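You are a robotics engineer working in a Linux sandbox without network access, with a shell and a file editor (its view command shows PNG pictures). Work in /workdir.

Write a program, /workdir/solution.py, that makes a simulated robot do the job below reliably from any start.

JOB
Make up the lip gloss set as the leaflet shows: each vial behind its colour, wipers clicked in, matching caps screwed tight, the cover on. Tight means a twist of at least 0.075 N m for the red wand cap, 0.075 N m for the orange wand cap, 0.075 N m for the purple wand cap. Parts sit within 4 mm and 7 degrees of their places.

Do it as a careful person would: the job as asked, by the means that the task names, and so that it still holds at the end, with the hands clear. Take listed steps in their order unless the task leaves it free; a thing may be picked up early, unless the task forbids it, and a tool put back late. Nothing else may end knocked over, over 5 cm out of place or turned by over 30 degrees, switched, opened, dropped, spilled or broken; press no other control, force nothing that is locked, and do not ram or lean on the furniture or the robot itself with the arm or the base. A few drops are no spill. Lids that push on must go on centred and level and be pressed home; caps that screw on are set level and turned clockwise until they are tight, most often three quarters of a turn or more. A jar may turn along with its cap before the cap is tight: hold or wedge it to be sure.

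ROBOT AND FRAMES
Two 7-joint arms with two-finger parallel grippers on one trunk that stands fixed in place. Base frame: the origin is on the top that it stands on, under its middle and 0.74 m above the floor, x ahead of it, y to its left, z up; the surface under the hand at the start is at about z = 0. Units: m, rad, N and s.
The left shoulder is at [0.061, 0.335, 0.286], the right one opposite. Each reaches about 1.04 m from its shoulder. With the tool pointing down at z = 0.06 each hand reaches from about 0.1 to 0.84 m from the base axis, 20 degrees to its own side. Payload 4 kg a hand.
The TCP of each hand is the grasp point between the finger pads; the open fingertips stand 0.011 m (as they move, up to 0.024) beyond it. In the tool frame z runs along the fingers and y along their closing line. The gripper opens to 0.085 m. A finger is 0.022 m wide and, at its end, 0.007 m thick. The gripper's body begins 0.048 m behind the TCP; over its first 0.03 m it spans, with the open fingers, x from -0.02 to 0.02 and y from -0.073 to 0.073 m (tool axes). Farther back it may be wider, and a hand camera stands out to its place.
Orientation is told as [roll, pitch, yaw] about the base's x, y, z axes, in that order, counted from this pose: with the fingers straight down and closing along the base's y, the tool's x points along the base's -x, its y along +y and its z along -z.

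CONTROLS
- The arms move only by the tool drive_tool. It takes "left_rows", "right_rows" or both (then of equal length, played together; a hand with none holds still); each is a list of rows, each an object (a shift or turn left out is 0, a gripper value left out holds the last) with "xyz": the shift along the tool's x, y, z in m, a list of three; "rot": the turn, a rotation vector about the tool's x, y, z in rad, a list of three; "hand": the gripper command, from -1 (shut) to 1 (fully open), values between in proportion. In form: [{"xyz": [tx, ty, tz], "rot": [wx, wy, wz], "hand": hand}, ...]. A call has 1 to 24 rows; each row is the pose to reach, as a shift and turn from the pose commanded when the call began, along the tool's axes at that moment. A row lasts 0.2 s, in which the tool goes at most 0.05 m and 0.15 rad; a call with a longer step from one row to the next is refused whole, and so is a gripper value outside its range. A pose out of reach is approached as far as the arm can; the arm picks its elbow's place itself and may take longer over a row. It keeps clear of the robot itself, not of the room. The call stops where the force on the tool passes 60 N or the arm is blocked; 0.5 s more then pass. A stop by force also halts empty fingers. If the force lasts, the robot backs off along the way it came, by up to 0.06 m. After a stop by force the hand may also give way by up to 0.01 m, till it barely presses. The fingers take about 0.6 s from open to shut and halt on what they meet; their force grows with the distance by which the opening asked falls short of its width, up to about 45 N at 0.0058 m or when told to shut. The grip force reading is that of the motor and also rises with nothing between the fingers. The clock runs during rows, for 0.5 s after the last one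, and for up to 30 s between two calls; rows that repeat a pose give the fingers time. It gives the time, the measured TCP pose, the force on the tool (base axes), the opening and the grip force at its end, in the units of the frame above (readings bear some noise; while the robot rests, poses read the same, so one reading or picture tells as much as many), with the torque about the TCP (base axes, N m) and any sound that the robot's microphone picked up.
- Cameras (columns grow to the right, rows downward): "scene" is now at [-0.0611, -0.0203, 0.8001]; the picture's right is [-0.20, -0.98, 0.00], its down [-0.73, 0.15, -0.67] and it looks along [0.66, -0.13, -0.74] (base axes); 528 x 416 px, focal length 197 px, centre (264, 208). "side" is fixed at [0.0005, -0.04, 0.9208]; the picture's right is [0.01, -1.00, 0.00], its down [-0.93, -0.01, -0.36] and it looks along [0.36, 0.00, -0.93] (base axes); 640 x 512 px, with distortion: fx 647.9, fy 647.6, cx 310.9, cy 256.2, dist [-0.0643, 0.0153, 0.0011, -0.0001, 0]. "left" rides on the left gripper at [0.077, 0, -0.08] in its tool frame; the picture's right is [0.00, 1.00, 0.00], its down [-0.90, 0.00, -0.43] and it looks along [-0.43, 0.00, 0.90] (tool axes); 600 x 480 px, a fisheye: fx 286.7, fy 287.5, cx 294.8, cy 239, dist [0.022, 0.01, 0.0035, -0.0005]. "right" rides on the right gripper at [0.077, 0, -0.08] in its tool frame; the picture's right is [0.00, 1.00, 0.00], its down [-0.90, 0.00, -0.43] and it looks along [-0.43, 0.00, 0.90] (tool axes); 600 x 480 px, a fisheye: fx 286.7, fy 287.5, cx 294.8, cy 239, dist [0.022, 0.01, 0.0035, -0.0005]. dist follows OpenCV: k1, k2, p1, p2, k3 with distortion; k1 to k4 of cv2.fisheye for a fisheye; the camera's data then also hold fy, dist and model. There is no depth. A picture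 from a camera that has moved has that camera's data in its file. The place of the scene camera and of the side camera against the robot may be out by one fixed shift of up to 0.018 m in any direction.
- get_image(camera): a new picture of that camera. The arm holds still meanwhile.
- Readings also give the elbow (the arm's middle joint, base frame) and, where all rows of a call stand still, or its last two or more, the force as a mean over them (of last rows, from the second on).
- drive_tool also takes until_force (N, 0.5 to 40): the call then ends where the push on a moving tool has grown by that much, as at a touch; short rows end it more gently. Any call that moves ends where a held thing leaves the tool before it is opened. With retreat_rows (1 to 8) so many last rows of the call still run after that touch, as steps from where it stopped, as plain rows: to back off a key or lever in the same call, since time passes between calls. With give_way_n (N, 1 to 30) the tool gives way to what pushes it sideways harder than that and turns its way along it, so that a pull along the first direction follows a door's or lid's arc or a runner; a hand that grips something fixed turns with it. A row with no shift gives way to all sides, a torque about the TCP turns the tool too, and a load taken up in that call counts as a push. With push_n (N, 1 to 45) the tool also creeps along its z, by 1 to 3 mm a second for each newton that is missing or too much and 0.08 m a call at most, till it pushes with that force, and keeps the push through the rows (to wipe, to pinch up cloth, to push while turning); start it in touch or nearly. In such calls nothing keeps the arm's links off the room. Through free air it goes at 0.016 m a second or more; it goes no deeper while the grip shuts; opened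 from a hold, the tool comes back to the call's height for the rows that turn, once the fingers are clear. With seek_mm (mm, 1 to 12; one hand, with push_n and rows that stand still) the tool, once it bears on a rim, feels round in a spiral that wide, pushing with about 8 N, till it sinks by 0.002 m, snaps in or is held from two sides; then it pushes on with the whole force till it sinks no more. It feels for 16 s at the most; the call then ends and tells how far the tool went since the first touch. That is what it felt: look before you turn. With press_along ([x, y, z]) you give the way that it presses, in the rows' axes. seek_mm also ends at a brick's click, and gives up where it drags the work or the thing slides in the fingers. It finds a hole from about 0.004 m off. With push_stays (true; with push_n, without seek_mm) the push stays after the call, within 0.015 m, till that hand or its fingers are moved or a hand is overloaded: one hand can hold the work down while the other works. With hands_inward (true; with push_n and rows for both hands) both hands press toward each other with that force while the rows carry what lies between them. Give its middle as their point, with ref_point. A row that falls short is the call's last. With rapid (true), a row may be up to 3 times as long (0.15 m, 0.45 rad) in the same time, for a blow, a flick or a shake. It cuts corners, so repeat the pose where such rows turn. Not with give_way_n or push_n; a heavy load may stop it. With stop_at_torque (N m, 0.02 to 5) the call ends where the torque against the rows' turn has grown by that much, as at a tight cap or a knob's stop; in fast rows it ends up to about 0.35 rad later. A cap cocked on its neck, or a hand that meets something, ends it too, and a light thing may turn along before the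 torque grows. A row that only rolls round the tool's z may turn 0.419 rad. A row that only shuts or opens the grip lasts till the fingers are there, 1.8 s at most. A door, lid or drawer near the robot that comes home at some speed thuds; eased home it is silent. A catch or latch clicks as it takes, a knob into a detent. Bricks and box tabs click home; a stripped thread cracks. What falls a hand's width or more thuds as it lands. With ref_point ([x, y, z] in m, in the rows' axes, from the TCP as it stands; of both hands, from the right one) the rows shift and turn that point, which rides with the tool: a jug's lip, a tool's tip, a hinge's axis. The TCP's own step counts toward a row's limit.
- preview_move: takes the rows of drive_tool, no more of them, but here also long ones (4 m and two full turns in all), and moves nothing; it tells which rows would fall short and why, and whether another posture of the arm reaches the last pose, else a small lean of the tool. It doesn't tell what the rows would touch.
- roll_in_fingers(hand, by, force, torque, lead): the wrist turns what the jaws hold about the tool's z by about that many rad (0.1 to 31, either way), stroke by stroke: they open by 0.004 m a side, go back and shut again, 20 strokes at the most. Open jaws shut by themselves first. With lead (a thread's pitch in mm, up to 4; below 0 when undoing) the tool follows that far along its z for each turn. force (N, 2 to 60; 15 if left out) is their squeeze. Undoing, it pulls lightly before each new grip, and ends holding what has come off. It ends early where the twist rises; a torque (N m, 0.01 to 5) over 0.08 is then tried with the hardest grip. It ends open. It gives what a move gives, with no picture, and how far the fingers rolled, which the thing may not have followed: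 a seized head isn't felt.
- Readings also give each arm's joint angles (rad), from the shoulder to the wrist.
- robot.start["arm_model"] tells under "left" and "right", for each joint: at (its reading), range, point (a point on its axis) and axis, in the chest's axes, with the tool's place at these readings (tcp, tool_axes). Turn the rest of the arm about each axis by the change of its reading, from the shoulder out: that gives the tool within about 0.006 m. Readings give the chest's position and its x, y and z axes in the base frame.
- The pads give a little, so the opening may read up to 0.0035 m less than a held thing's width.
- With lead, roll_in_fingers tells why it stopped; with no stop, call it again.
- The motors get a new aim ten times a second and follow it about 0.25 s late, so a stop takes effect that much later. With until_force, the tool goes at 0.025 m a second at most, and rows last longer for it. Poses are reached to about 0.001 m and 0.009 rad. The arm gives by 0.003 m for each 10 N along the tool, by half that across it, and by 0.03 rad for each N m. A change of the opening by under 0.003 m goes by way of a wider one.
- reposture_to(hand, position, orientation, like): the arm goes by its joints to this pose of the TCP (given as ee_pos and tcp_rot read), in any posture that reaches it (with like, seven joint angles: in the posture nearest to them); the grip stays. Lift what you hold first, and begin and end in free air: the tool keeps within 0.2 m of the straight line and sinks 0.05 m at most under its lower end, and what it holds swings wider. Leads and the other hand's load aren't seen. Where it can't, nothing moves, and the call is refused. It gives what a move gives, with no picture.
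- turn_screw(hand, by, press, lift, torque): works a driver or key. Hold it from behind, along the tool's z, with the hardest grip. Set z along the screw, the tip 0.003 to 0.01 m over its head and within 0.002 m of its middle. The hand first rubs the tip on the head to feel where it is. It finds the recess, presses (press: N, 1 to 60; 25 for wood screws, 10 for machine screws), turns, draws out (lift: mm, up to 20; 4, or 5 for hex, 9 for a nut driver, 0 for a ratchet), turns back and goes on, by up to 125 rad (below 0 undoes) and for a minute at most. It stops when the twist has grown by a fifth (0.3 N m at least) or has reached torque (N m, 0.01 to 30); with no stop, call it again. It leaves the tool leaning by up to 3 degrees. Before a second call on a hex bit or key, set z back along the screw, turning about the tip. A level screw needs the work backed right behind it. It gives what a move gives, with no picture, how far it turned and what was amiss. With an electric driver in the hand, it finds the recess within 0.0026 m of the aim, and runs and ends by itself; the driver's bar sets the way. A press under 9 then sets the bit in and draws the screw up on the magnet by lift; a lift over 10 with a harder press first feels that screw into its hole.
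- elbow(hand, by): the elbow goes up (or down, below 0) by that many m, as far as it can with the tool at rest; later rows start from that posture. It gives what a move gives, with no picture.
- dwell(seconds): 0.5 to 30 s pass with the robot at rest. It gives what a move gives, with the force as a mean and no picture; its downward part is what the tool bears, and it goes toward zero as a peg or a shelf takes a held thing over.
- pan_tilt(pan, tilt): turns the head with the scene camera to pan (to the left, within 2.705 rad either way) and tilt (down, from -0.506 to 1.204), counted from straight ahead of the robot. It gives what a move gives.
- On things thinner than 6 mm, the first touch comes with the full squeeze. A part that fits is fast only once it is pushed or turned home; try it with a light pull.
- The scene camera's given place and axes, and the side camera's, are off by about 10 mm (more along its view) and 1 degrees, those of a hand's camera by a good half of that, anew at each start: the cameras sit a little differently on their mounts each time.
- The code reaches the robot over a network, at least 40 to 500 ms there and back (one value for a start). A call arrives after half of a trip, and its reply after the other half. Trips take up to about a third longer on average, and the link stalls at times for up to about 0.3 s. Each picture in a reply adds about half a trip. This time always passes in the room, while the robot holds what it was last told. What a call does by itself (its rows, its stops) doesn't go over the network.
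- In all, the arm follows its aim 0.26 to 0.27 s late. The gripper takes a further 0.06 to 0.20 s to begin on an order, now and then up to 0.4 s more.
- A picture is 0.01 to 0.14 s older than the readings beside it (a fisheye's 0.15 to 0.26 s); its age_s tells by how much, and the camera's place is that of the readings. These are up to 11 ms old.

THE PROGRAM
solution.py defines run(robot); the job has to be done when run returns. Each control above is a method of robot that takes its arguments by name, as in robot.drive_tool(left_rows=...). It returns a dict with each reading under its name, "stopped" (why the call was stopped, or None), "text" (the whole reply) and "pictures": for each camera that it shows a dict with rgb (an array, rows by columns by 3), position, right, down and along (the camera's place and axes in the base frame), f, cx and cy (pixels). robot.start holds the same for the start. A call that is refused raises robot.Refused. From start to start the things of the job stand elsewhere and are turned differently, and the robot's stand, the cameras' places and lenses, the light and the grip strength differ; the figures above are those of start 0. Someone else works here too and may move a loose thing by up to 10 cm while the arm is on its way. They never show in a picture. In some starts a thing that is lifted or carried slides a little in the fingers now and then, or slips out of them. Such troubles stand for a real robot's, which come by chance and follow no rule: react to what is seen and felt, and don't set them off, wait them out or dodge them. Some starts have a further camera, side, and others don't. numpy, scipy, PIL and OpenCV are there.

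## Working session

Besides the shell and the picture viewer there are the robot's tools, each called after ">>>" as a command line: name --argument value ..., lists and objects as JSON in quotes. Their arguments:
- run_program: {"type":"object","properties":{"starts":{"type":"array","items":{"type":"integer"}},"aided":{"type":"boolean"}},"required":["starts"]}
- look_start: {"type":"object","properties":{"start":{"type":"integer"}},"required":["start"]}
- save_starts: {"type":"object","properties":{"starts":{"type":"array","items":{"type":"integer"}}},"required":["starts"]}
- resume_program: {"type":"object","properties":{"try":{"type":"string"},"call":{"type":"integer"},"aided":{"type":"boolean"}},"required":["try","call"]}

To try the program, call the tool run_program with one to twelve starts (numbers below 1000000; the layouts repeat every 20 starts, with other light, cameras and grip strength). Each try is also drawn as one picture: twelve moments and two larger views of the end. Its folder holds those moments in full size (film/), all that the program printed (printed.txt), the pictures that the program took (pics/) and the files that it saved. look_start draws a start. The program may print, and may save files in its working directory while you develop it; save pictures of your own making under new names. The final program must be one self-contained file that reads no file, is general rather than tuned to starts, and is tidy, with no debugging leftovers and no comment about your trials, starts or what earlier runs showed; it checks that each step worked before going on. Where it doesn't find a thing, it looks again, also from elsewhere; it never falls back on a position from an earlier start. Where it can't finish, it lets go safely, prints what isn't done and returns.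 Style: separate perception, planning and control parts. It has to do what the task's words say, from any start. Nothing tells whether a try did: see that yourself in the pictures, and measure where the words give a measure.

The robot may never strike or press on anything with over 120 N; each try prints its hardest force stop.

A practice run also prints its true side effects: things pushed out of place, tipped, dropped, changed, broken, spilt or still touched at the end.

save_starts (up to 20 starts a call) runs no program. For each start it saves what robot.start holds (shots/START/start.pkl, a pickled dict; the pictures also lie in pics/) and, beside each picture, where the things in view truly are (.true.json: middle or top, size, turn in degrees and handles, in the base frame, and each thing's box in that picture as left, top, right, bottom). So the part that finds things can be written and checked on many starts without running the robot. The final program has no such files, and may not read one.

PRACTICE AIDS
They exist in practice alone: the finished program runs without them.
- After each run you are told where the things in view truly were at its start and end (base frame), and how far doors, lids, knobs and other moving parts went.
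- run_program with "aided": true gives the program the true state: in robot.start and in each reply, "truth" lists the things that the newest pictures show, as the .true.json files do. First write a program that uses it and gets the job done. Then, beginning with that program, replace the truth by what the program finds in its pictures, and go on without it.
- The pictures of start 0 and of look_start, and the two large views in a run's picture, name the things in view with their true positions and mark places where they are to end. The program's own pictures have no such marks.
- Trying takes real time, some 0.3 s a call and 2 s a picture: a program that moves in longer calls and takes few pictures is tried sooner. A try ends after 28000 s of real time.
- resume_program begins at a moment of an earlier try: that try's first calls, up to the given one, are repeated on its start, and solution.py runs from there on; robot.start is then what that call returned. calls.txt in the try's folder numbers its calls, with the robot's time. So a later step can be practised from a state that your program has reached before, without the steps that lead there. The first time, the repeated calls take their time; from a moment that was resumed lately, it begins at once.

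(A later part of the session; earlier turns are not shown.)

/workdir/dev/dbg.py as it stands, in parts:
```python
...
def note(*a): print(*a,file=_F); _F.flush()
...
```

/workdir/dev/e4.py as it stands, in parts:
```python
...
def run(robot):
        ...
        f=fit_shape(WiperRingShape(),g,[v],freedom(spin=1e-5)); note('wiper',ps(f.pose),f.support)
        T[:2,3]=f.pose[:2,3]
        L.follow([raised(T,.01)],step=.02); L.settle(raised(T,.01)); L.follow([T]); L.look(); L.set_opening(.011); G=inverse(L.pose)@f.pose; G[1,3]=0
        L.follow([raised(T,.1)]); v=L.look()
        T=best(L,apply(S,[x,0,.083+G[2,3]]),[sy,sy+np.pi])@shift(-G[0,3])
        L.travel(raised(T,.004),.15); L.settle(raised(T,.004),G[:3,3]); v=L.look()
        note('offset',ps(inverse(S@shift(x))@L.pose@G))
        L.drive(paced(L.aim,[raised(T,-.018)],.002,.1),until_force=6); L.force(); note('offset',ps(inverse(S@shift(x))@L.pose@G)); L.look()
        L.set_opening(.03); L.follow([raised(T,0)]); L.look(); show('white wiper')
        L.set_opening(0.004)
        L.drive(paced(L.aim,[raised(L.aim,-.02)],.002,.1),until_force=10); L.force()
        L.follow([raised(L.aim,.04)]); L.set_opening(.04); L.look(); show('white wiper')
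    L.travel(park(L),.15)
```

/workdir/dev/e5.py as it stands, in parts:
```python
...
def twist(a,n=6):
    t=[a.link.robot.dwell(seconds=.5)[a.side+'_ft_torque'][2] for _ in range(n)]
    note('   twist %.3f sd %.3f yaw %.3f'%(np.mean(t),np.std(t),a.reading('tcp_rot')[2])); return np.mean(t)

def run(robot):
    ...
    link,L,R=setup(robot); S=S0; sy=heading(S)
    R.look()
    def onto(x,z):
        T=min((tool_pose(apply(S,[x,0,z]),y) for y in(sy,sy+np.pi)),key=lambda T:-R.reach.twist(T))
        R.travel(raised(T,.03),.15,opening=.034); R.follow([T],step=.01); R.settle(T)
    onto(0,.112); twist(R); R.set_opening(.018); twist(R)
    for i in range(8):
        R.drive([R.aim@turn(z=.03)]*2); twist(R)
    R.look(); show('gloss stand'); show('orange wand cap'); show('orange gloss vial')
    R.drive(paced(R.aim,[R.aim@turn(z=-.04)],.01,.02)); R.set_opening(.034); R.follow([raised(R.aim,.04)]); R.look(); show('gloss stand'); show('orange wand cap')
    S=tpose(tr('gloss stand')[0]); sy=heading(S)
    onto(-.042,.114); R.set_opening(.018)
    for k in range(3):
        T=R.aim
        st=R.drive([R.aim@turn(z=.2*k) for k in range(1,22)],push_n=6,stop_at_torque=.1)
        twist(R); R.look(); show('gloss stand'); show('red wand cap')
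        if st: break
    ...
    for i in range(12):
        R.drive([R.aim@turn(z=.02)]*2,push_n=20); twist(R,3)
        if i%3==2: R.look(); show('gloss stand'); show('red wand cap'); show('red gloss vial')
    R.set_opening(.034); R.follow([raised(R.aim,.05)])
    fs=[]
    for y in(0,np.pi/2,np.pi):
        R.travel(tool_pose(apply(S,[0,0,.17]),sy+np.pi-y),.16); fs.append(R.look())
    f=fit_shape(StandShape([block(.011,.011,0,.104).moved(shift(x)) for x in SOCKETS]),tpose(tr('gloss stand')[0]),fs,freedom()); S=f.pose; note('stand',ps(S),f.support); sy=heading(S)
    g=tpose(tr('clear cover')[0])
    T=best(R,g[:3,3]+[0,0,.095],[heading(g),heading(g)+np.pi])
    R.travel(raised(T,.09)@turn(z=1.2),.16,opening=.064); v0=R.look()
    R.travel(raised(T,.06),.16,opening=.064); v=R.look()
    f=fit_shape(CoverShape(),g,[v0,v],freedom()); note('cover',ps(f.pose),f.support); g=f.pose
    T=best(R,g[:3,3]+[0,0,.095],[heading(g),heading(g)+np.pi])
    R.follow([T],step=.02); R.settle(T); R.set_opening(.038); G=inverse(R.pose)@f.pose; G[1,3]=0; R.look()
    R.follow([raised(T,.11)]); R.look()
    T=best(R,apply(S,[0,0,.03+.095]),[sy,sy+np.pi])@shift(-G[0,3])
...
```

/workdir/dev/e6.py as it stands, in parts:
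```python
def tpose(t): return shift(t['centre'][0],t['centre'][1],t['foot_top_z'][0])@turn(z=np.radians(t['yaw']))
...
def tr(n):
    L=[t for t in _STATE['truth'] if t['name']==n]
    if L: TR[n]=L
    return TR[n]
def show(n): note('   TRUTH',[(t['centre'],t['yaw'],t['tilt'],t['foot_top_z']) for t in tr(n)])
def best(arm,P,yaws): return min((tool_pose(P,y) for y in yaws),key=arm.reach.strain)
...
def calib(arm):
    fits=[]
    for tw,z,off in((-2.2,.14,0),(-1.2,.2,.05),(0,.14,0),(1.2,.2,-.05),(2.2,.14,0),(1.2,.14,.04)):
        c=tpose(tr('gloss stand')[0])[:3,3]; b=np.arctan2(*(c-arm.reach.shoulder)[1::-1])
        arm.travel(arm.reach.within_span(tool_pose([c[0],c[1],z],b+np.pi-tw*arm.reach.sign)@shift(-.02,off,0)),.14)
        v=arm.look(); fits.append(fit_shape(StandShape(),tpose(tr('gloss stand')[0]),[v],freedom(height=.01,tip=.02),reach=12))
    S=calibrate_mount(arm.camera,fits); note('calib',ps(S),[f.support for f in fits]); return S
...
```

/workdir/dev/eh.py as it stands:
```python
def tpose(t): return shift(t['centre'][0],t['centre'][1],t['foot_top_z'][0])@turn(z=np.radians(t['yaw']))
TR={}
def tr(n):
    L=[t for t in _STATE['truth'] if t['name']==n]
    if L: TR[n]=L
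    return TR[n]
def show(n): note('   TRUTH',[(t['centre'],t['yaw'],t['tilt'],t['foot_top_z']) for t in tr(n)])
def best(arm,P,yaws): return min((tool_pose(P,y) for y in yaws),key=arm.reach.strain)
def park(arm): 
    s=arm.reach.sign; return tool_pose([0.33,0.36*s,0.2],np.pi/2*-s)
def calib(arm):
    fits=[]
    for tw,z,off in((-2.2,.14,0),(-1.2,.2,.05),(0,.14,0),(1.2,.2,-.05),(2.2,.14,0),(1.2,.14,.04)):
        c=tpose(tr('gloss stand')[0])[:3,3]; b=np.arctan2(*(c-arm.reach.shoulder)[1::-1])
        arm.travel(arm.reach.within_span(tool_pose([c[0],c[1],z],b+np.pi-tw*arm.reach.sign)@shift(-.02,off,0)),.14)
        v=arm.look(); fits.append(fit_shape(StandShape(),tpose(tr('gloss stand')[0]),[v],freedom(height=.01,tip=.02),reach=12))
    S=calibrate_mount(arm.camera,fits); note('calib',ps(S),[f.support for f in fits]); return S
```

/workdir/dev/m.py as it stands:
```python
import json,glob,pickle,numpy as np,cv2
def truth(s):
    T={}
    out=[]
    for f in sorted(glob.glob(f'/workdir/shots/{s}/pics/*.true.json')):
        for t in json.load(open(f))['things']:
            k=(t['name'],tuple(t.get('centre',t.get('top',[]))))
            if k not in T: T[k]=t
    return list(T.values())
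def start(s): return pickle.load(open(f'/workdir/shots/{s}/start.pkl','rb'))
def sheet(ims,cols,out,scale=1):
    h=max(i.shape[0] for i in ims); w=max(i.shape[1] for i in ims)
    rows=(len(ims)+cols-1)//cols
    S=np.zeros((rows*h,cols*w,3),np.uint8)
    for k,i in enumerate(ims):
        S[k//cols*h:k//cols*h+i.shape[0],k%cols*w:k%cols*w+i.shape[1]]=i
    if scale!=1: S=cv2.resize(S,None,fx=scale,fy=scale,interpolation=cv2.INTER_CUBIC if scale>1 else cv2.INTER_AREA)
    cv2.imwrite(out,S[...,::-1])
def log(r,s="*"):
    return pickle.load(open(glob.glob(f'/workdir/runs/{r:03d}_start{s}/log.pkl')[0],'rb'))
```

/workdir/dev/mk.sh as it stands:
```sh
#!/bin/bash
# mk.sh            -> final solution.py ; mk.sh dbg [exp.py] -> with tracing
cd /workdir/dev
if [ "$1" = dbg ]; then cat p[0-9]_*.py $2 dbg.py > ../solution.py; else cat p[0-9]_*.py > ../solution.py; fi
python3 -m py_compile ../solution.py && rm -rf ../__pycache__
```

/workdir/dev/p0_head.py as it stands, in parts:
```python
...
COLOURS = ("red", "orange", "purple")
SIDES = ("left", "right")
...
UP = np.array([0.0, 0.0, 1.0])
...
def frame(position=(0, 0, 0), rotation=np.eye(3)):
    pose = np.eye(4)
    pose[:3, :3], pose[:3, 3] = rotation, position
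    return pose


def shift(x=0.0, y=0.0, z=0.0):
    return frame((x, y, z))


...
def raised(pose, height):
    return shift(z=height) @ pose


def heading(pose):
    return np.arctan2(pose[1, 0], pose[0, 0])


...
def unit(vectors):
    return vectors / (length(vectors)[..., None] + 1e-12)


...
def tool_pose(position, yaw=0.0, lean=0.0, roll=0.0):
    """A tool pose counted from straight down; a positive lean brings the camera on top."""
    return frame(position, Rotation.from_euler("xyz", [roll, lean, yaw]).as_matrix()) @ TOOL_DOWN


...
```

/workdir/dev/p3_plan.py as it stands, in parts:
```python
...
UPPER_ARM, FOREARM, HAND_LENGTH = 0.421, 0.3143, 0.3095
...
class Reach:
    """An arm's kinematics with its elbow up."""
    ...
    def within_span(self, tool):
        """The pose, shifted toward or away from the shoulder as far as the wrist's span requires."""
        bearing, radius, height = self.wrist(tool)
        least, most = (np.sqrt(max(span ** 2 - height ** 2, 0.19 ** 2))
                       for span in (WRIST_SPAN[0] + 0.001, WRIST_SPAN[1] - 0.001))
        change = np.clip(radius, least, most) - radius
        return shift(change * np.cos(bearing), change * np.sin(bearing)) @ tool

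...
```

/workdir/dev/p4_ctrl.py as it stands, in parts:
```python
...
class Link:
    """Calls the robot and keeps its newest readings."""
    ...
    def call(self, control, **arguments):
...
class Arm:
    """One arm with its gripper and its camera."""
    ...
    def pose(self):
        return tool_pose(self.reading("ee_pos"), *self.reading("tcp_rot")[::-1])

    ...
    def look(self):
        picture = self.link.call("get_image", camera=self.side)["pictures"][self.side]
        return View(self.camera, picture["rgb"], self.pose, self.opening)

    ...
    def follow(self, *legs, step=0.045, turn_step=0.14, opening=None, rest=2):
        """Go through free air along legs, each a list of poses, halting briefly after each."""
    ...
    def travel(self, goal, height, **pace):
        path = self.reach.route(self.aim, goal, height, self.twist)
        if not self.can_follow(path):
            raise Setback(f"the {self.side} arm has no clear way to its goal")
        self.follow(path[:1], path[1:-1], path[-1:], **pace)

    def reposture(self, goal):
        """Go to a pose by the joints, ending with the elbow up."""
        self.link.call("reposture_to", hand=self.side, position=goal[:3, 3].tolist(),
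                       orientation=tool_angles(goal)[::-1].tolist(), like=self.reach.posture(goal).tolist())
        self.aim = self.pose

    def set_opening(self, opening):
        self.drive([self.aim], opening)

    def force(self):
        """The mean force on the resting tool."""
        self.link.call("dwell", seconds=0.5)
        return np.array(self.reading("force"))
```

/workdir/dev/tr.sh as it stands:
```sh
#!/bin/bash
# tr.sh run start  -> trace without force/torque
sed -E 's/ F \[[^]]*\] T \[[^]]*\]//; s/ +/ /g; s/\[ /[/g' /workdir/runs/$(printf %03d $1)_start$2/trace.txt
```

View /workdir/view/a.png

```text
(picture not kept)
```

```bash
cd /workdir/dev; ./tr.sh 10 14 | grep -E ' R \[' | cut -c1-150 | head -16; cat > a5.py <<'E'
from dv import *
st=start(14); M=st['arm_model']['right']; print({k:np.array(v) if k not in() else v for k,v in M.items()})
print(st['right_joint angles'],st['right_elbow'],st['chest position'])
p=st['pictures']['scene']; print({k:v for k,v in p.items() if k!='rgb'}); print(st['head pan, tilt'])
E
python3 a5.py; ls ../runs/010_start14/film; grep -n "pan_tilt" e*.py | head
```

```text
#4 t=24 follow R [329.9 -361.4 201.2] [0.0, 0.0, 0.0] w 85.4 0.1 q [-1.2 0.2 -1.3 2.2 0.3 0.9 2.9] | 
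#5 t=37 reposture {'hand': 'right'} R [329.8 -360.3 199.4] [0.002, 0.004, 1.576] w 85.4 0.1 q [-0.2 0.1 -0.1 2.2 0. 0.9 -1.5] | 
#8 t=43 travel>follow R [330. -359.6 200. ] [0.0, -0.002, 3.134] w 85.4 0.1 q [-0.3 0.1 -0.2 2.2 0. 0.9 0.1] | 
#11 t=48 travel>follow R [301.6 -220.4 202. ] [0.0, 0.0, 3.134] w 85.4 0.0 q [-0. 0.1 -0.4 2.2 0. 0.9 -0.5] | 
#14 t=52 travel>follow R [262.5 -50.7 201.8] [0.0, -0.002, 3.134] w 85.4 0.1 q [0.5 0.3 -0.6 2. 0.2 1. -1.1] | 
#17 t=58 travel>follow R [262.3 -49.5 201.6] [0.005, 0.005, -1.579] w 85.4 0.1 q [0.2 0.4 -1. 2. 0.4 1. 0.2] | 
#20 t=64 travel>follow R [230.2 -48.8 208.3] [0.013, -0.042, -0.121] w 85.4 0.1 q [0.1 0.5 -1.4 2. 0.6 1.1 1.3] | the right upper arm leant on somethi
#22 t=68 travel>follow R [261.1 -201.4 200.9] [0.002, -0.003, 0.002] w 85.4 0.1 q [-0.7 0.6 -1.8 2.2 0.7 1.2 1.7] | hardest press of base, trunk or ar
#25 t=75 travel>follow R [284.6 -281.4 199.8] [-0.005, -0.002, -2.891] w 85.4 0.1 q [-1.5 0. -1.7 2.3 0.1 0.9 0. ] | hardest press of base, trunk or a
#26 t=81 travel>follow R [310.1 -360.7 199. ] [-0.002, -0.002, 0.501] w 85.4 0.0 q [-2. -0.5 -1.4 2.2 -0.5 1.1 -1.8] | hardest press of base, trunk or
#27 t=82 travel>follow R [310.1 -360.6 199. ] [-0.002, -0.002, 0.501] w 85.4 0.1 q [-2. -0.5 -1.4 2.2 -0.5 1.1 -1.8] | hardest press of base, trunk or
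#30 t=90 travel>follow R [289.7 -252.4 199.5] [0.003, -0.002, -2.925] w 85.4 0.2 q [-1.6 -0.1 -1.8 2.2 -0.1 0.9 0.1] | hardest press of base, trunk or
#31 t=94 travel>follow R [279.5 -200.5 199.9] [0.002, 0.002, -1.576] w 85.4 0.0 q [-1.7 -0.1 -2.1 2.2 -0.1 0.9 1.2] | hardest press of base, trunk or 
#34 t=100 travel>follow R [326.4 -344.4 199.9] [-0.002, 0.0, 1.844] w 85.4 0.0 q [-2. -0.4 -1.5 2.2 -0.5 1. -0.6] | hardest press of base, trunk or ar
#35 t=103 travel>follow R [329.5 -359. 200.2] [-0.002, 0.0, 1.571] w 85.4 0.0 q [-2.1 -0.5 -1.5 2.2 -0.5 1.1 -0.7] | hardest press of base, trunk or a
{'at': array([ 0.31,  0.28, -0.41,  1.84,  0.13,  1.05,  2.37]), 'range': array([[-3.05,  3.05],
       [-2.2 ,  2.2 ],
       [-3.05,  3.05],
       [ 0.03,  2.53],
       [-3.05,  3.05],
       [-2.04,  2.04],
       [-3.05,  3.05]]), 'point': array([[ 0.06, -0.33, -0.13],
       [ 0.06, -0.34,  0.  ],
       [ 0.12, -0.32,  0.2 ],
       [ 0.17, -0.3 ,  0.41],
       [ 0.3 , -0.17,  0.3 ],
       [ 0.36, -0.11,  0.25],
       [ 0.36, -0.11,  0.08]]), 'axis': array([[ 0.  ,  0.  ,  1.  ],
       [-0.31,  0.95,  0.  ],
       [-0.26, -0.09, -0.96],
       [-0.65,  0.76,  0.11],
       [-0.62, -0.6 ,  0.5 ],
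       [-0.7 ,  0.72, -0.  ],
       [ 0.  ,  0.  ,  1.  ]]), 'slides': array([False, False, False, False, False, False, False]), 'tcp': array([ 0.36, -0.11, -0.06]), 'tool_axes': array([[-1., -0.,  0.],
       [-0.,  1.,  0.],
       [ 0.,  0., -1.]])}
[0.314, 0.281, -0.408, 1.841, 0.127, 1.045, 2.372] [0.1686, -0.2998, 0.6922] [-0.0001, 0.0001, 0.2859]
{'position': array([-0.07,  0.  ,  0.78]), 'right': array([ 0.03, -1.  ,  0.  ]), 'down': array([-0.85, -0.02, -0.53]), 'along': array([ 0.53,  0.01, -0.85]), 'f': 238.5, 'cx': 264.0, 'cy': 208.0, 'age_s': 0.095}
[0.028, 1.016]
00_0s.png
01_23s.png
02_49s.png
03_64s.png
04_81s.png
05_95s.png
06_118s.png
07_131s.png
08_150s.png
09_169s.png
10_200s.png
11_212s.png
```

View /workdir/runs/010_start14/film.png

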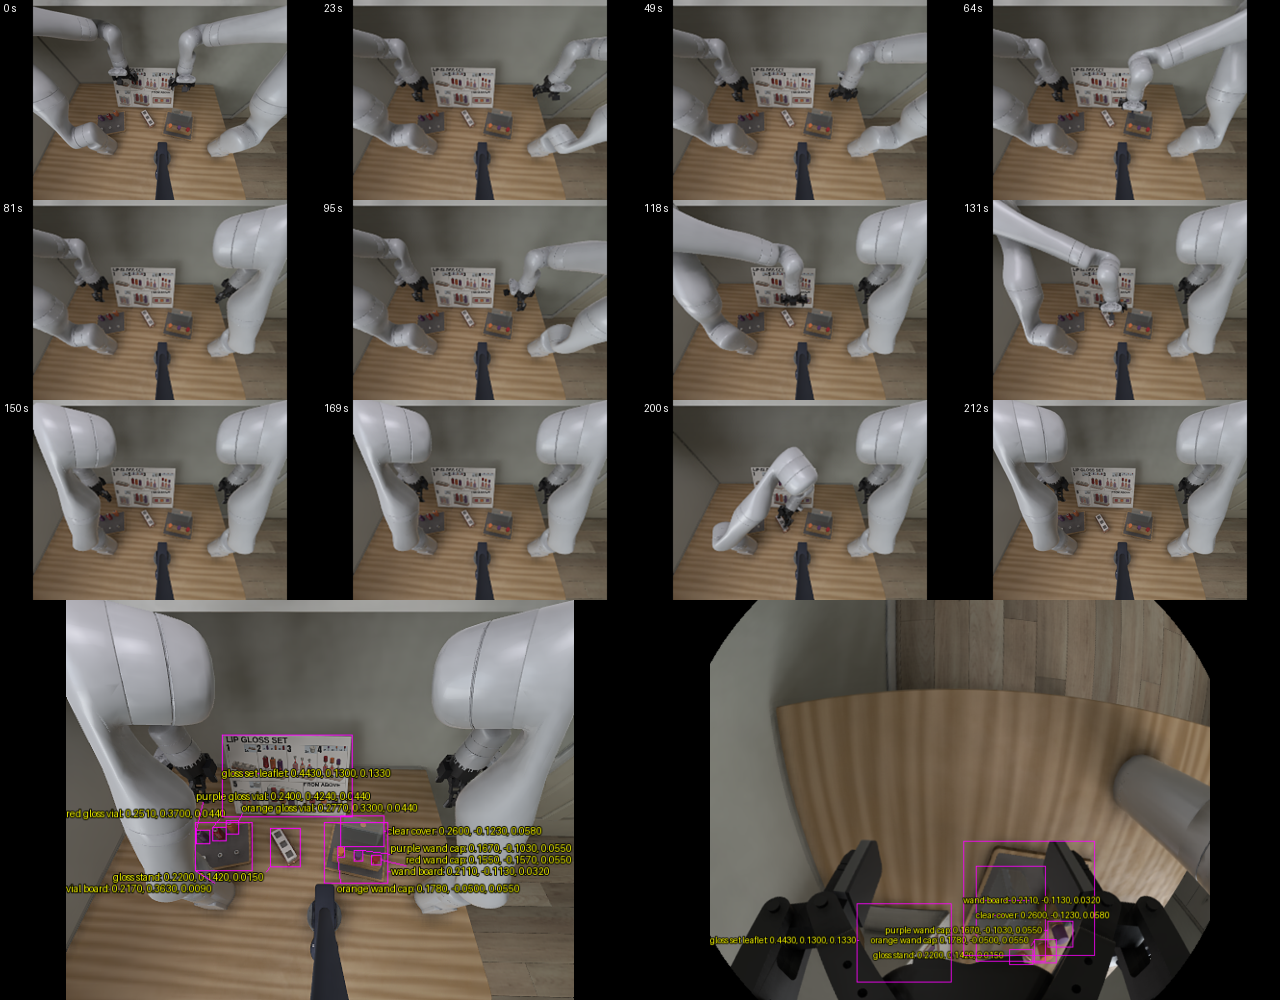

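```bash
cd /workdir/dev; cat > a5.py <<'E'
from dv import *
import re
st=start(5); Rr={k[0].upper():Reach(st['arm_model'][k],st['chest position']) for k in SIDES}
for f in sys.argv[1:]:
  print(f); last=None
  for l in open(glob.glob('/workdir/runs/'+f+'*/trace.txt')[0]):
    m=re.match(r'#(\d+) t=(\d+) (.*) ([LR]) \[(.*?)\] \[(.*?)\] F.* q \[(.*?)\]',l)
    if not m: continue
    p=np.array(m[5].split(),float)/1e3; r=np.array(m[6].split(','),float); q=np.array(m[7].split(),float); R=Rr[m[4]]
    if last is not None and abs(q-last).max()<.05: continue
    last=q
    T=tool_pose(p,*r[::-1]); w=unit(T[:3,3]-HAND_LENGTH*T[:3,2]-R.shoulder); b=-R.sign*q[0]
    e=np.array([np.sin(q[1])*np.cos(b),np.sin(q[1])*np.sin(b),np.cos(q[1])]); side=unit(np.cross(UP,w)); up=np.cross(w,side)
    print(m[1],m[2],m[3][:14],m[4],p.round(2),'tw %.1f'%R.twist(T),'sw %.2f'%np.arctan2(e@side,e@up),'ex %.2f'%(.06+.421*e[0]),q)
E
python3 a5.py 007 009 | cut -c1-130
```

```text
007
3 366 travel>follow  R [ 0.35 -0.18  0.15] tw 0.0 sw -0.35 ex 0.22 [-0.2  0.4 -0.9  2.1  0.4  0.8 -0.4]
5 369 follow  R [ 0.35 -0.18  0.1 ] tw 0.0 sw -0.37 ex 0.26 [-0.1  0.5 -0.8  2.2  0.6  0.7 -0.5]
8 374 follow  R [ 0.35 -0.18  0.2 ] tw 0.0 sw -0.30 ex 0.18 [-0.3  0.3 -1.   2.   0.3  1.  -0.3]
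11 380 travel>follow  R [0.3  0.   0.21] tw 0.6 sw -0.64 ex 0.29 [ 0.2  0.6 -1.1  1.8  0.6  1.2  0.1]
13 384 travel>follow  L [0.3  0.1  0.19] tw 1.9 sw 0.02 ex 0.10 [ 0.2  0.1 -0.2  2.3 -0.8  0.7 -1.3]
16 389 travel>follow  L [0.33 0.36 0.2 ] tw 1.5 sw -0.01 ex 0.10 [-0.   0.1  0.1  2.2 -0.   0.9 -1.5]
18 394 travel>follow  R [0.33 0.15 0.18] tw 1.6 sw -1.04 ex 0.37 [ 0.5  1.  -1.2  1.3  0.9  1.4  1. ]
23 404  {'until_force R [0.33 0.15 0.12] tw 1.6 sw -0.90 ex 0.37 [ 0.5  1.  -1.1  1.4  0.9  1.3  0.9]
26 409  {'push_n': 8, R [0.33 0.15 0.12] tw 1.2 sw -0.83 ex 0.35 [ 0.6  1.  -1.   1.4  0.9  1.3  0.6]
27 412  {'push_n': 8, R [0.33 0.15 0.12] tw 0.8 sw -0.83 ex 0.35 [ 0.6  1.  -0.9  1.4  0.8  1.2  0.2]
28 414  {'push_n': 8, R [0.33 0.15 0.12] tw 0.4 sw -0.67 ex 0.33 [ 0.6  0.9 -0.9  1.4  0.7  1.2 -0.1]
30 417  {'push_n': 8, R [0.33 0.15 0.12] tw -0.0 sw -0.57 ex 0.31 [ 0.7  0.9 -0.7  1.4  0.6  1.1 -0.5]
31 420  {'push_n': 8, R [0.33 0.15 0.12] tw -0.4 sw -0.57 ex 0.31 [ 0.7  0.9 -0.6  1.4  0.5  1.1 -0.8]
32 422  {'push_n': 8, R [0.33 0.15 0.11] tw -0.8 sw -0.35 ex 0.27 [ 0.8  0.8 -0.5  1.4  0.4  1.1 -1.2]
34 426  {'push_n': 8, R [0.33 0.15 0.11] tw -1.2 sw -0.34 ex 0.27 [ 0.8  0.8 -0.4  1.4  0.4  1.  -1.5]
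35 428  {'push_n': 8, R [0.33 0.15 0.11] tw -1.6 sw -0.22 ex 0.25 [ 0.9  0.8 -0.3  1.4  0.3  1.  -1.8]
36 431  {'push_n': 8, R [0.33 0.15 0.11] tw -2.0 sw -0.21 ex 0.25 [ 0.9  0.8 -0.2  1.4  0.2  1.  -2.2]
38 434  {'push_n': 8, R [0.33 0.15 0.11] tw -2.4 sw -0.08 ex 0.22 [ 1.   0.8 -0.1  1.4  0.1  1.  -2.5]
39 437  {'push_n': 8, R [0.33 0.15 0.11] tw -2.8 sw 0.07 ex 0.20 [ 1.1  0.8  0.   1.4 -0.   1.  -2.8]
40 439  {'push_n': 8, R [0.33 0.15 0.11] tw 3.0 sw 0.20 ex 0.17 [ 1.2  0.8  0.3  1.4 -0.2  1.  -3.1]
44 446 follow  R [0.33 0.15 0.16] tw 3.0 sw 0.29 ex 0.13 [ 1.3  0.7  0.5  1.3 -0.4  1.2 -3. ]
47 453 travel>follow  R [ 0.36 -0.08  0.15] tw -0.2 sw -0.06 ex 0.20 [ 0.6  0.4 -0.2  1.9  0.1  0.8 -0.3]
50 458 follow  R [ 0.36 -0.07  0.1 ] tw -0.2 sw -0.07 ex 0.23 [ 0.6  0.5 -0.2  2.   0.1  0.7 -0.3]
54 465 follow  R [ 0.36 -0.07  0.2 ] tw -0.2 sw -0.04 ex 0.16 [ 0.6  0.3 -0.2  1.8  0.1  1.  -0.2]
57 472 travel>follow  R [0.29 0.17 0.18] tw 1.5 sw -0.50 ex 0.27 [ 0.8  0.8 -0.6  1.3  0.5  1.2  1.2]
59 474 settle  R [0.3  0.17 0.18] tw 1.5 sw -0.51 ex 0.27 [ 0.8  0.8 -0.7  1.3  0.5  1.3  1.2]
61 480  {'until_force R [0.3  0.17 0.12] tw 1.5 sw -0.43 ex 0.27 [ 0.8  0.8 -0.6  1.3  0.5  1.1  1.1]
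64 538  {'hand': 'rig R [0.3  0.17 0.11] tw -0.6 sw -0.04 ex 0.20 [ 1.1  0.8 -0.1  1.4  0.1  1.  -0.7]
65 541 follow  R [0.3  0.17 0.16] tw -0.6 sw -0.03 ex 0.18 [ 1.1  0.7 -0.1  1.3  0.1  1.1 -0.6]
68 546 travel>follow  R [ 0.35 -0.13  0.15] tw -0.1 sw -0.04 ex 0.17 [ 0.5  0.3 -0.1  2.   0.   0.8 -0.1]
70 549 follow  R [ 0.35 -0.13  0.1 ] tw -0.1 sw -0.05 ex 0.20 [ 0.5  0.4 -0.1  2.1  0.1  0.6 -0.1]
74 556 follow  R [ 0.36 -0.13  0.2 ] tw -0.1 sw -0.03 ex 0.13 [ 0.5  0.2 -0.1  1.9  0.   1.  -0.1]
77 562 travel>follow  R [0.26 0.19 0.18] tw 1.4 sw -0.47 ex 0.25 [ 0.9  0.8 -0.6  1.3  0.4  1.2  1.1]
81 568 settle  R [0.26 0.19 0.18] tw 1.4 sw -0.48 ex 0.25 [ 0.9  0.8 -0.6  1.2  0.4  1.2  1.1]
83 573  {'until_force R [0.26 0.19 0.12] tw 1.4 sw -0.40 ex 0.25 [ 0.9  0.8 -0.6  1.3  0.5  1.1  1.1]
86 632  {'hand': 'rig R [0.26 0.19 0.11] tw -0.7 sw -0.14 ex 0.20 [ 1.1  0.8 -0.1  1.4  0.1  1.  -0.7]
87 634 follow  R [0.26 0.19 0.16] tw -0.7 sw -0.12 ex 0.18 [ 1.1  0.7 -0.1  1.3  0.1  1.1 -0.7]
009
3 644 onto>travel>fo R [0.3  0.17 0.14] tw 1.5 sw -0.46 ex 0.27 [ 0.8  0.8 -0.6  1.3  0.5  1.1  1.2]
4 647 onto>follow  R [0.29 0.17 0.11] tw 1.5 sw -0.43 ex 0.27 [ 0.8  0.8 -0.6  1.4  0.5  1.1  1.1]
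10 700   R [0.3  0.17 0.11] tw 1.4 sw -0.42 ex 0.27 [ 0.8  0.8 -0.6  1.4  0.5  1.1  1. ]
12 721   R [0.3  0.17 0.11] tw 1.3 sw -0.42 ex 0.27 [ 0.8  0.8 -0.5  1.4  0.4  1.1  1. ]
14 742   R [0.3  0.17 0.11] tw 1.3 sw -0.42 ex 0.27 [ 0.8  0.8 -0.5  1.4  0.4  1.1  0.9]
16 753   R [0.3  0.17 0.11] tw 1.3 sw -0.42 ex 0.27 [ 0.8  0.8 -0.5  1.4  0.4  1.1  1. ]
18 758 follow  R [0.3  0.17 0.15] tw 1.3 sw -0.47 ex 0.27 [ 0.8  0.8 -0.6  1.3  0.4  1.2  1. ]
21 762 onto>travel>fo R [0.33 0.15 0.14] tw 1.5 sw -0.49 ex 0.29 [ 0.7  0.8 -0.6  1.3  0.5  1.1  1.2]
22 765 onto>follow  R [0.33 0.15 0.11] tw 1.5 sw -0.34 ex 0.27 [ 0.8  0.8 -0.6  1.4  0.5  1.1  1.2]
25 775  {'push_n': 6, R [0.33 0.15 0.11] tw -2.7 sw 0.32 ex 0.14 [ 1.3  0.8  0.5  1.4 -0.4  1.1 -2.4]
28 791   R [0.33 0.15 0.11] tw 1.5 sw -0.82 ex 0.35 [ 0.6  1.  -1.1  1.4  0.9  1.3  0.9]
30 799  {'push_n': 6, R [0.33 0.15 0.11] tw -1.9 sw -0.22 ex 0.25 [ 0.9  0.8 -0.2  1.4  0.2  1.  -2. ]
33 811  {'push_n': 20 R [0.33 0.15 0.11] tw -1.9 sw -0.08 ex 0.22 [ 1.   0.8 -0.2  1.4  0.2  1.  -2.1]
38 835  {'push_n': 20 R [0.33 0.15 0.11] tw -2.0 sw -0.08 ex 0.22 [ 1.   0.8 -0.2  1.4  0.1  1.  -2.1]
42 853  {'push_n': 20 R [0.33 0.15 0.11] tw -2.1 sw -0.09 ex 0.22 [ 1.   0.8 -0.2  1.4  0.1  1.  -2.2]
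43 859  {'push_n': 20 R [0.33 0.15 0.11] tw -2.1 sw -0.09 ex 0.22 [ 1.   0.8 -0.1  1.4  0.1  1.  -2.2]
50 886 follow  R [0.33 0.15 0.14] tw -2.2 sw -0.07 ex 0.21 [ 1.   0.7 -0.1  1.4  0.1  1.1 -2.2]
52 893 travel>follow  R [0.3  0.17 0.16] tw 0.7 sw -0.72 ex 0.31 [ 0.7  0.9 -0.8  1.3  0.6  1.3  0.2]
53 896 travel>follow  R [0.3  0.17 0.16] tw 1.4 sw -0.74 ex 0.31 [ 0.7  0.9 -1.   1.3  0.8  1.3  0.9]
56 903 travel>follow  R [0.3  0.17 0.17] tw -0.1 sw -0.48 ex 0.27 [ 0.8  0.8 -0.7  1.3  0.5  1.2 -0.5]
59 909 travel>follow  R [0.3  0.17 0.17] tw -1.7 sw -0.15 ex 0.21 [ 1.   0.7 -0.3  1.3  0.2  1.2 -1.8]
62 915 travel>follow  R [ 0.45 -0.15  0.19] tw -0.3 sw -0.27 ex 0.26 [ 0.1  0.5 -0.5  1.7  0.2  1.  -0.5]
65 921 travel>follow  R [ 0.45 -0.15  0.16] tw 0.9 sw -0.48 ex 0.30 [-0.1  0.6 -0.8  1.8  0.5  1.   0.5]
67 924 follow  R [ 0.45 -0.15  0.1 ] tw 1.0 sw -0.45 ex 0.33 [-0.   0.7 -0.7  1.8  0.6  0.8  0.4]
68 926 settle  R [ 0.45 -0.14  0.1 ] tw 1.0 sw -0.46 ex 0.33 [-0.   0.7 -0.7  1.8  0.6  0.9  0.4]
69 927 settle  R [ 0.45 -0.14  0.1 ] tw 1.0 sw -0.46 ex 0.33 [-0.   0.7 -0.7  1.8  0.6  0.9  0.5]
70 929 settle  R [ 0.45 -0.14  0.1 ] tw 1.0 sw -0.46 ex 0.33 [-0.   0.7 -0.7  1.8  0.6  0.9  0.4]
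73 934 follow  R [ 0.45 -0.14  0.21] tw 1.0 sw -0.41 ex 0.26 [-0.1  0.5 -0.8  1.7  0.4  1.1  0.6]
76 940 travel>follow  R [0.3  0.17 0.21] tw 1.5 sw -0.82 ex 0.31 [ 0.7  0.9 -1.   1.2  0.7  1.4  1. ]
79 946  {'until_force R [0.3  0.17 0.13] tw 1.5 sw -0.67 ex 0.31 [ 0.7  0.9 -0.9  1.3  0.8  1.2  0.9]
84 954  {'until_force R [0.3  0.17 0.11] tw 1.5 sw -0.80 ex 0.33 [ 0.7  1.  -0.9  1.3  0.8  1.2  0.9]
92 968 follow  R [0.3  0.17 0.18] tw 1.5 sw -0.77 ex 0.31 [ 0.7  0.9 -0.9  1.3  0.7  1.3  1. ]
95 974 travel>follow  R [0.3  0.17 0.18] tw -0.0 sw -0.50 ex 0.27 [ 0.8  0.8 -0.6  1.3  0.4  1.2 -0.3]
```

```bash
cd /workdir/dev; cp a5.py swivel.py; cat > a5.py <<'E'
from dv import *
ims=[]
for s in range(20):
    st=start(s); p=st['pictures']['scene']; lf=[t for t in truth(s) if 'leaf' in t['name']][0]
    x,y=np.meshgrid(lf['centre'][0]+np.linspace(.25,-.2,150),np.linspace(.85,-.65,500),indexing='ij')
    d=np.stack([x,y,0*x],-1)-p['position']; z=d@p['along']
    u=np.stack([d@p['right']/z*p['f']+p['cx'],d@p['down']/z*p['f']+p['cy']],-1).astype(np.float32)
    im=cv2.remap(p['rgb'],u,None,cv2.INTER_LINEAR); im=np.clip(im*1.4,0,255).astype(np.uint8)
    for dx in(.15,-.097): im[int((.25-dx)/.45*149),::3]=(0,255,0)
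    cv2.putText(im,str(s),(5,25),0,.8,(0,255,255),2); ims.append(im)
sheet(ims,3,'/workdir/view/a.png',1)
E
python3 a5.py
```

```text
(no output)
```

View /workdir/view/a.png

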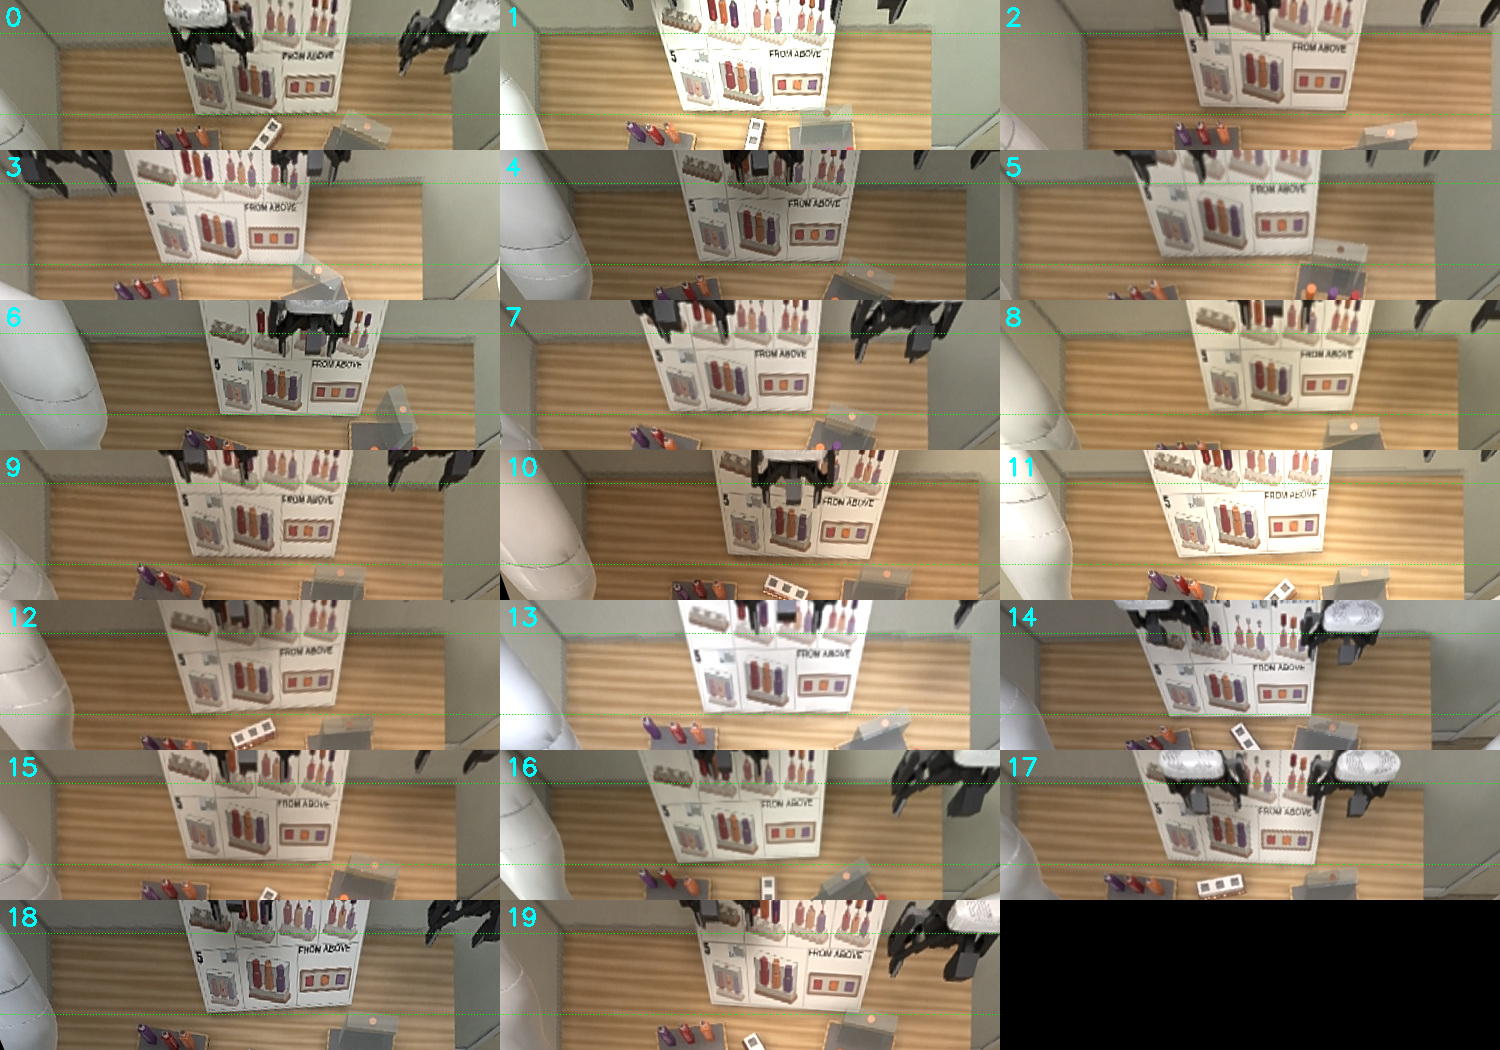

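```bash
cd /workdir/dev
cat eh.py > e6.py; cat >> e6.py <<'E'
def park(arm):
    s=arm.reach.sign; return tool_pose([0.31,0.46*s,0.17],-2.0*s)
def survey(a):
    s=a.reach.sign
    for x,y,z,yaw in ((.34,.36,.18,np.pi),(.32,.2,.18,2.9),(.27,.04,.18,2.6),(.25,.04,.18,1.6),(.31,.2,.18,1.6)):
        try: a.travel(a.reach.within_span(tool_pose([x,y*s,z],yaw*s)),.17,opening=.085); a.look()
        except Setback as e: note(e)
    a.link.call('elbow',hand=a.side,by=.2)
    a.travel(park(a),.17); a.look(); a.reposture(park(a))
def run(robot):
    link=Link(robot); L,R=Arm(link,'left'),Arm(link,'right')
    for t in robot.start['truth']: tr(t['name'])
    for a in (L,R):
        p=park(a); x=min(p[0,3],a.pose[0,3]); a.follow([frame([x,p[1,3],a.pose[2,3]],a.pose[:3,:3])],[frame([x,*p[1:3,3]],a.pose[:3,:3])]); a.reposture(p); a.look()
    for a in (R,L): calib(a); survey(a)
    S=tpose(tr('gloss stand')[0])
    def drop(a,name,P,h,w,yaws,where,lean,z):
        try:
            T=best(a,P+[0,0,h],yaws); a.travel(raised(T,.03),.16,opening=w+.014); a.follow([T],step=.01); a.set_opening(w-.005)
            a.follow([raised(T,.11)]); a.look(); show(name)
            b=np.arctan2(*(np.array(where)-a.reach.shoulder[:2])[::-1])
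            a.travel(tool_pose([*where,z],b+np.pi,-lean),max(z,T[2,3]+.11)); a.look(); show(name); a.set_opening(w+.02); a.force()
            for d in(-.04,.04): a.travel(a.reach.within_span(tool_pose([*where,.15],b+np.pi)@shift(-.03,d)),.16); a.look()
            show(name)
        except Setback as e: note(name,e)
    W=[tpose(t) for t in robot.start['truth'] if 'wiper' in t['name']]
    rd=np.arange(12)*np.pi/6
    for g,wh,l in zip(W,((.17,.17),(.36,.18),W[2][:2,3]),(.7,0,.7)): drop(L,'white wiper',g[:3,3],.029,.0142,rd,wh,l,.13)
    for c,wh,l in zip(COLOURS,((.25,.52),(.4,.5)),(.7,0)):
        g=tpose(tr(c+' gloss vial')[0]); drop(L,c+' gloss vial',g[:3,3],.056,.022,heading(g)+np.arange(4)*np.pi/2,wh,l,.16)
    for c,wh,l in zip(COLOURS,((.37,-.41),(.18,-.05),(.36,-.03)),(0,0,0)):
        g=tpose(tr(c+' wand cap')[0]); drop(R,c+' wand cap',g[:3,3],.086,.022,rd,wh,l,.21)
    g=tpose(tr('clear cover')[0]); drop(R,'clear cover',g[:3,3],.09,.042,heading(g)+np.arange(2)*np.pi,(.44,-.33),0,.21)
    R.travel(park(R),.17); L.travel(park(L),.17)
    for a in (R,L): survey(a)
E
./mk.sh dbg e6.py
```

```text
(no output)
```

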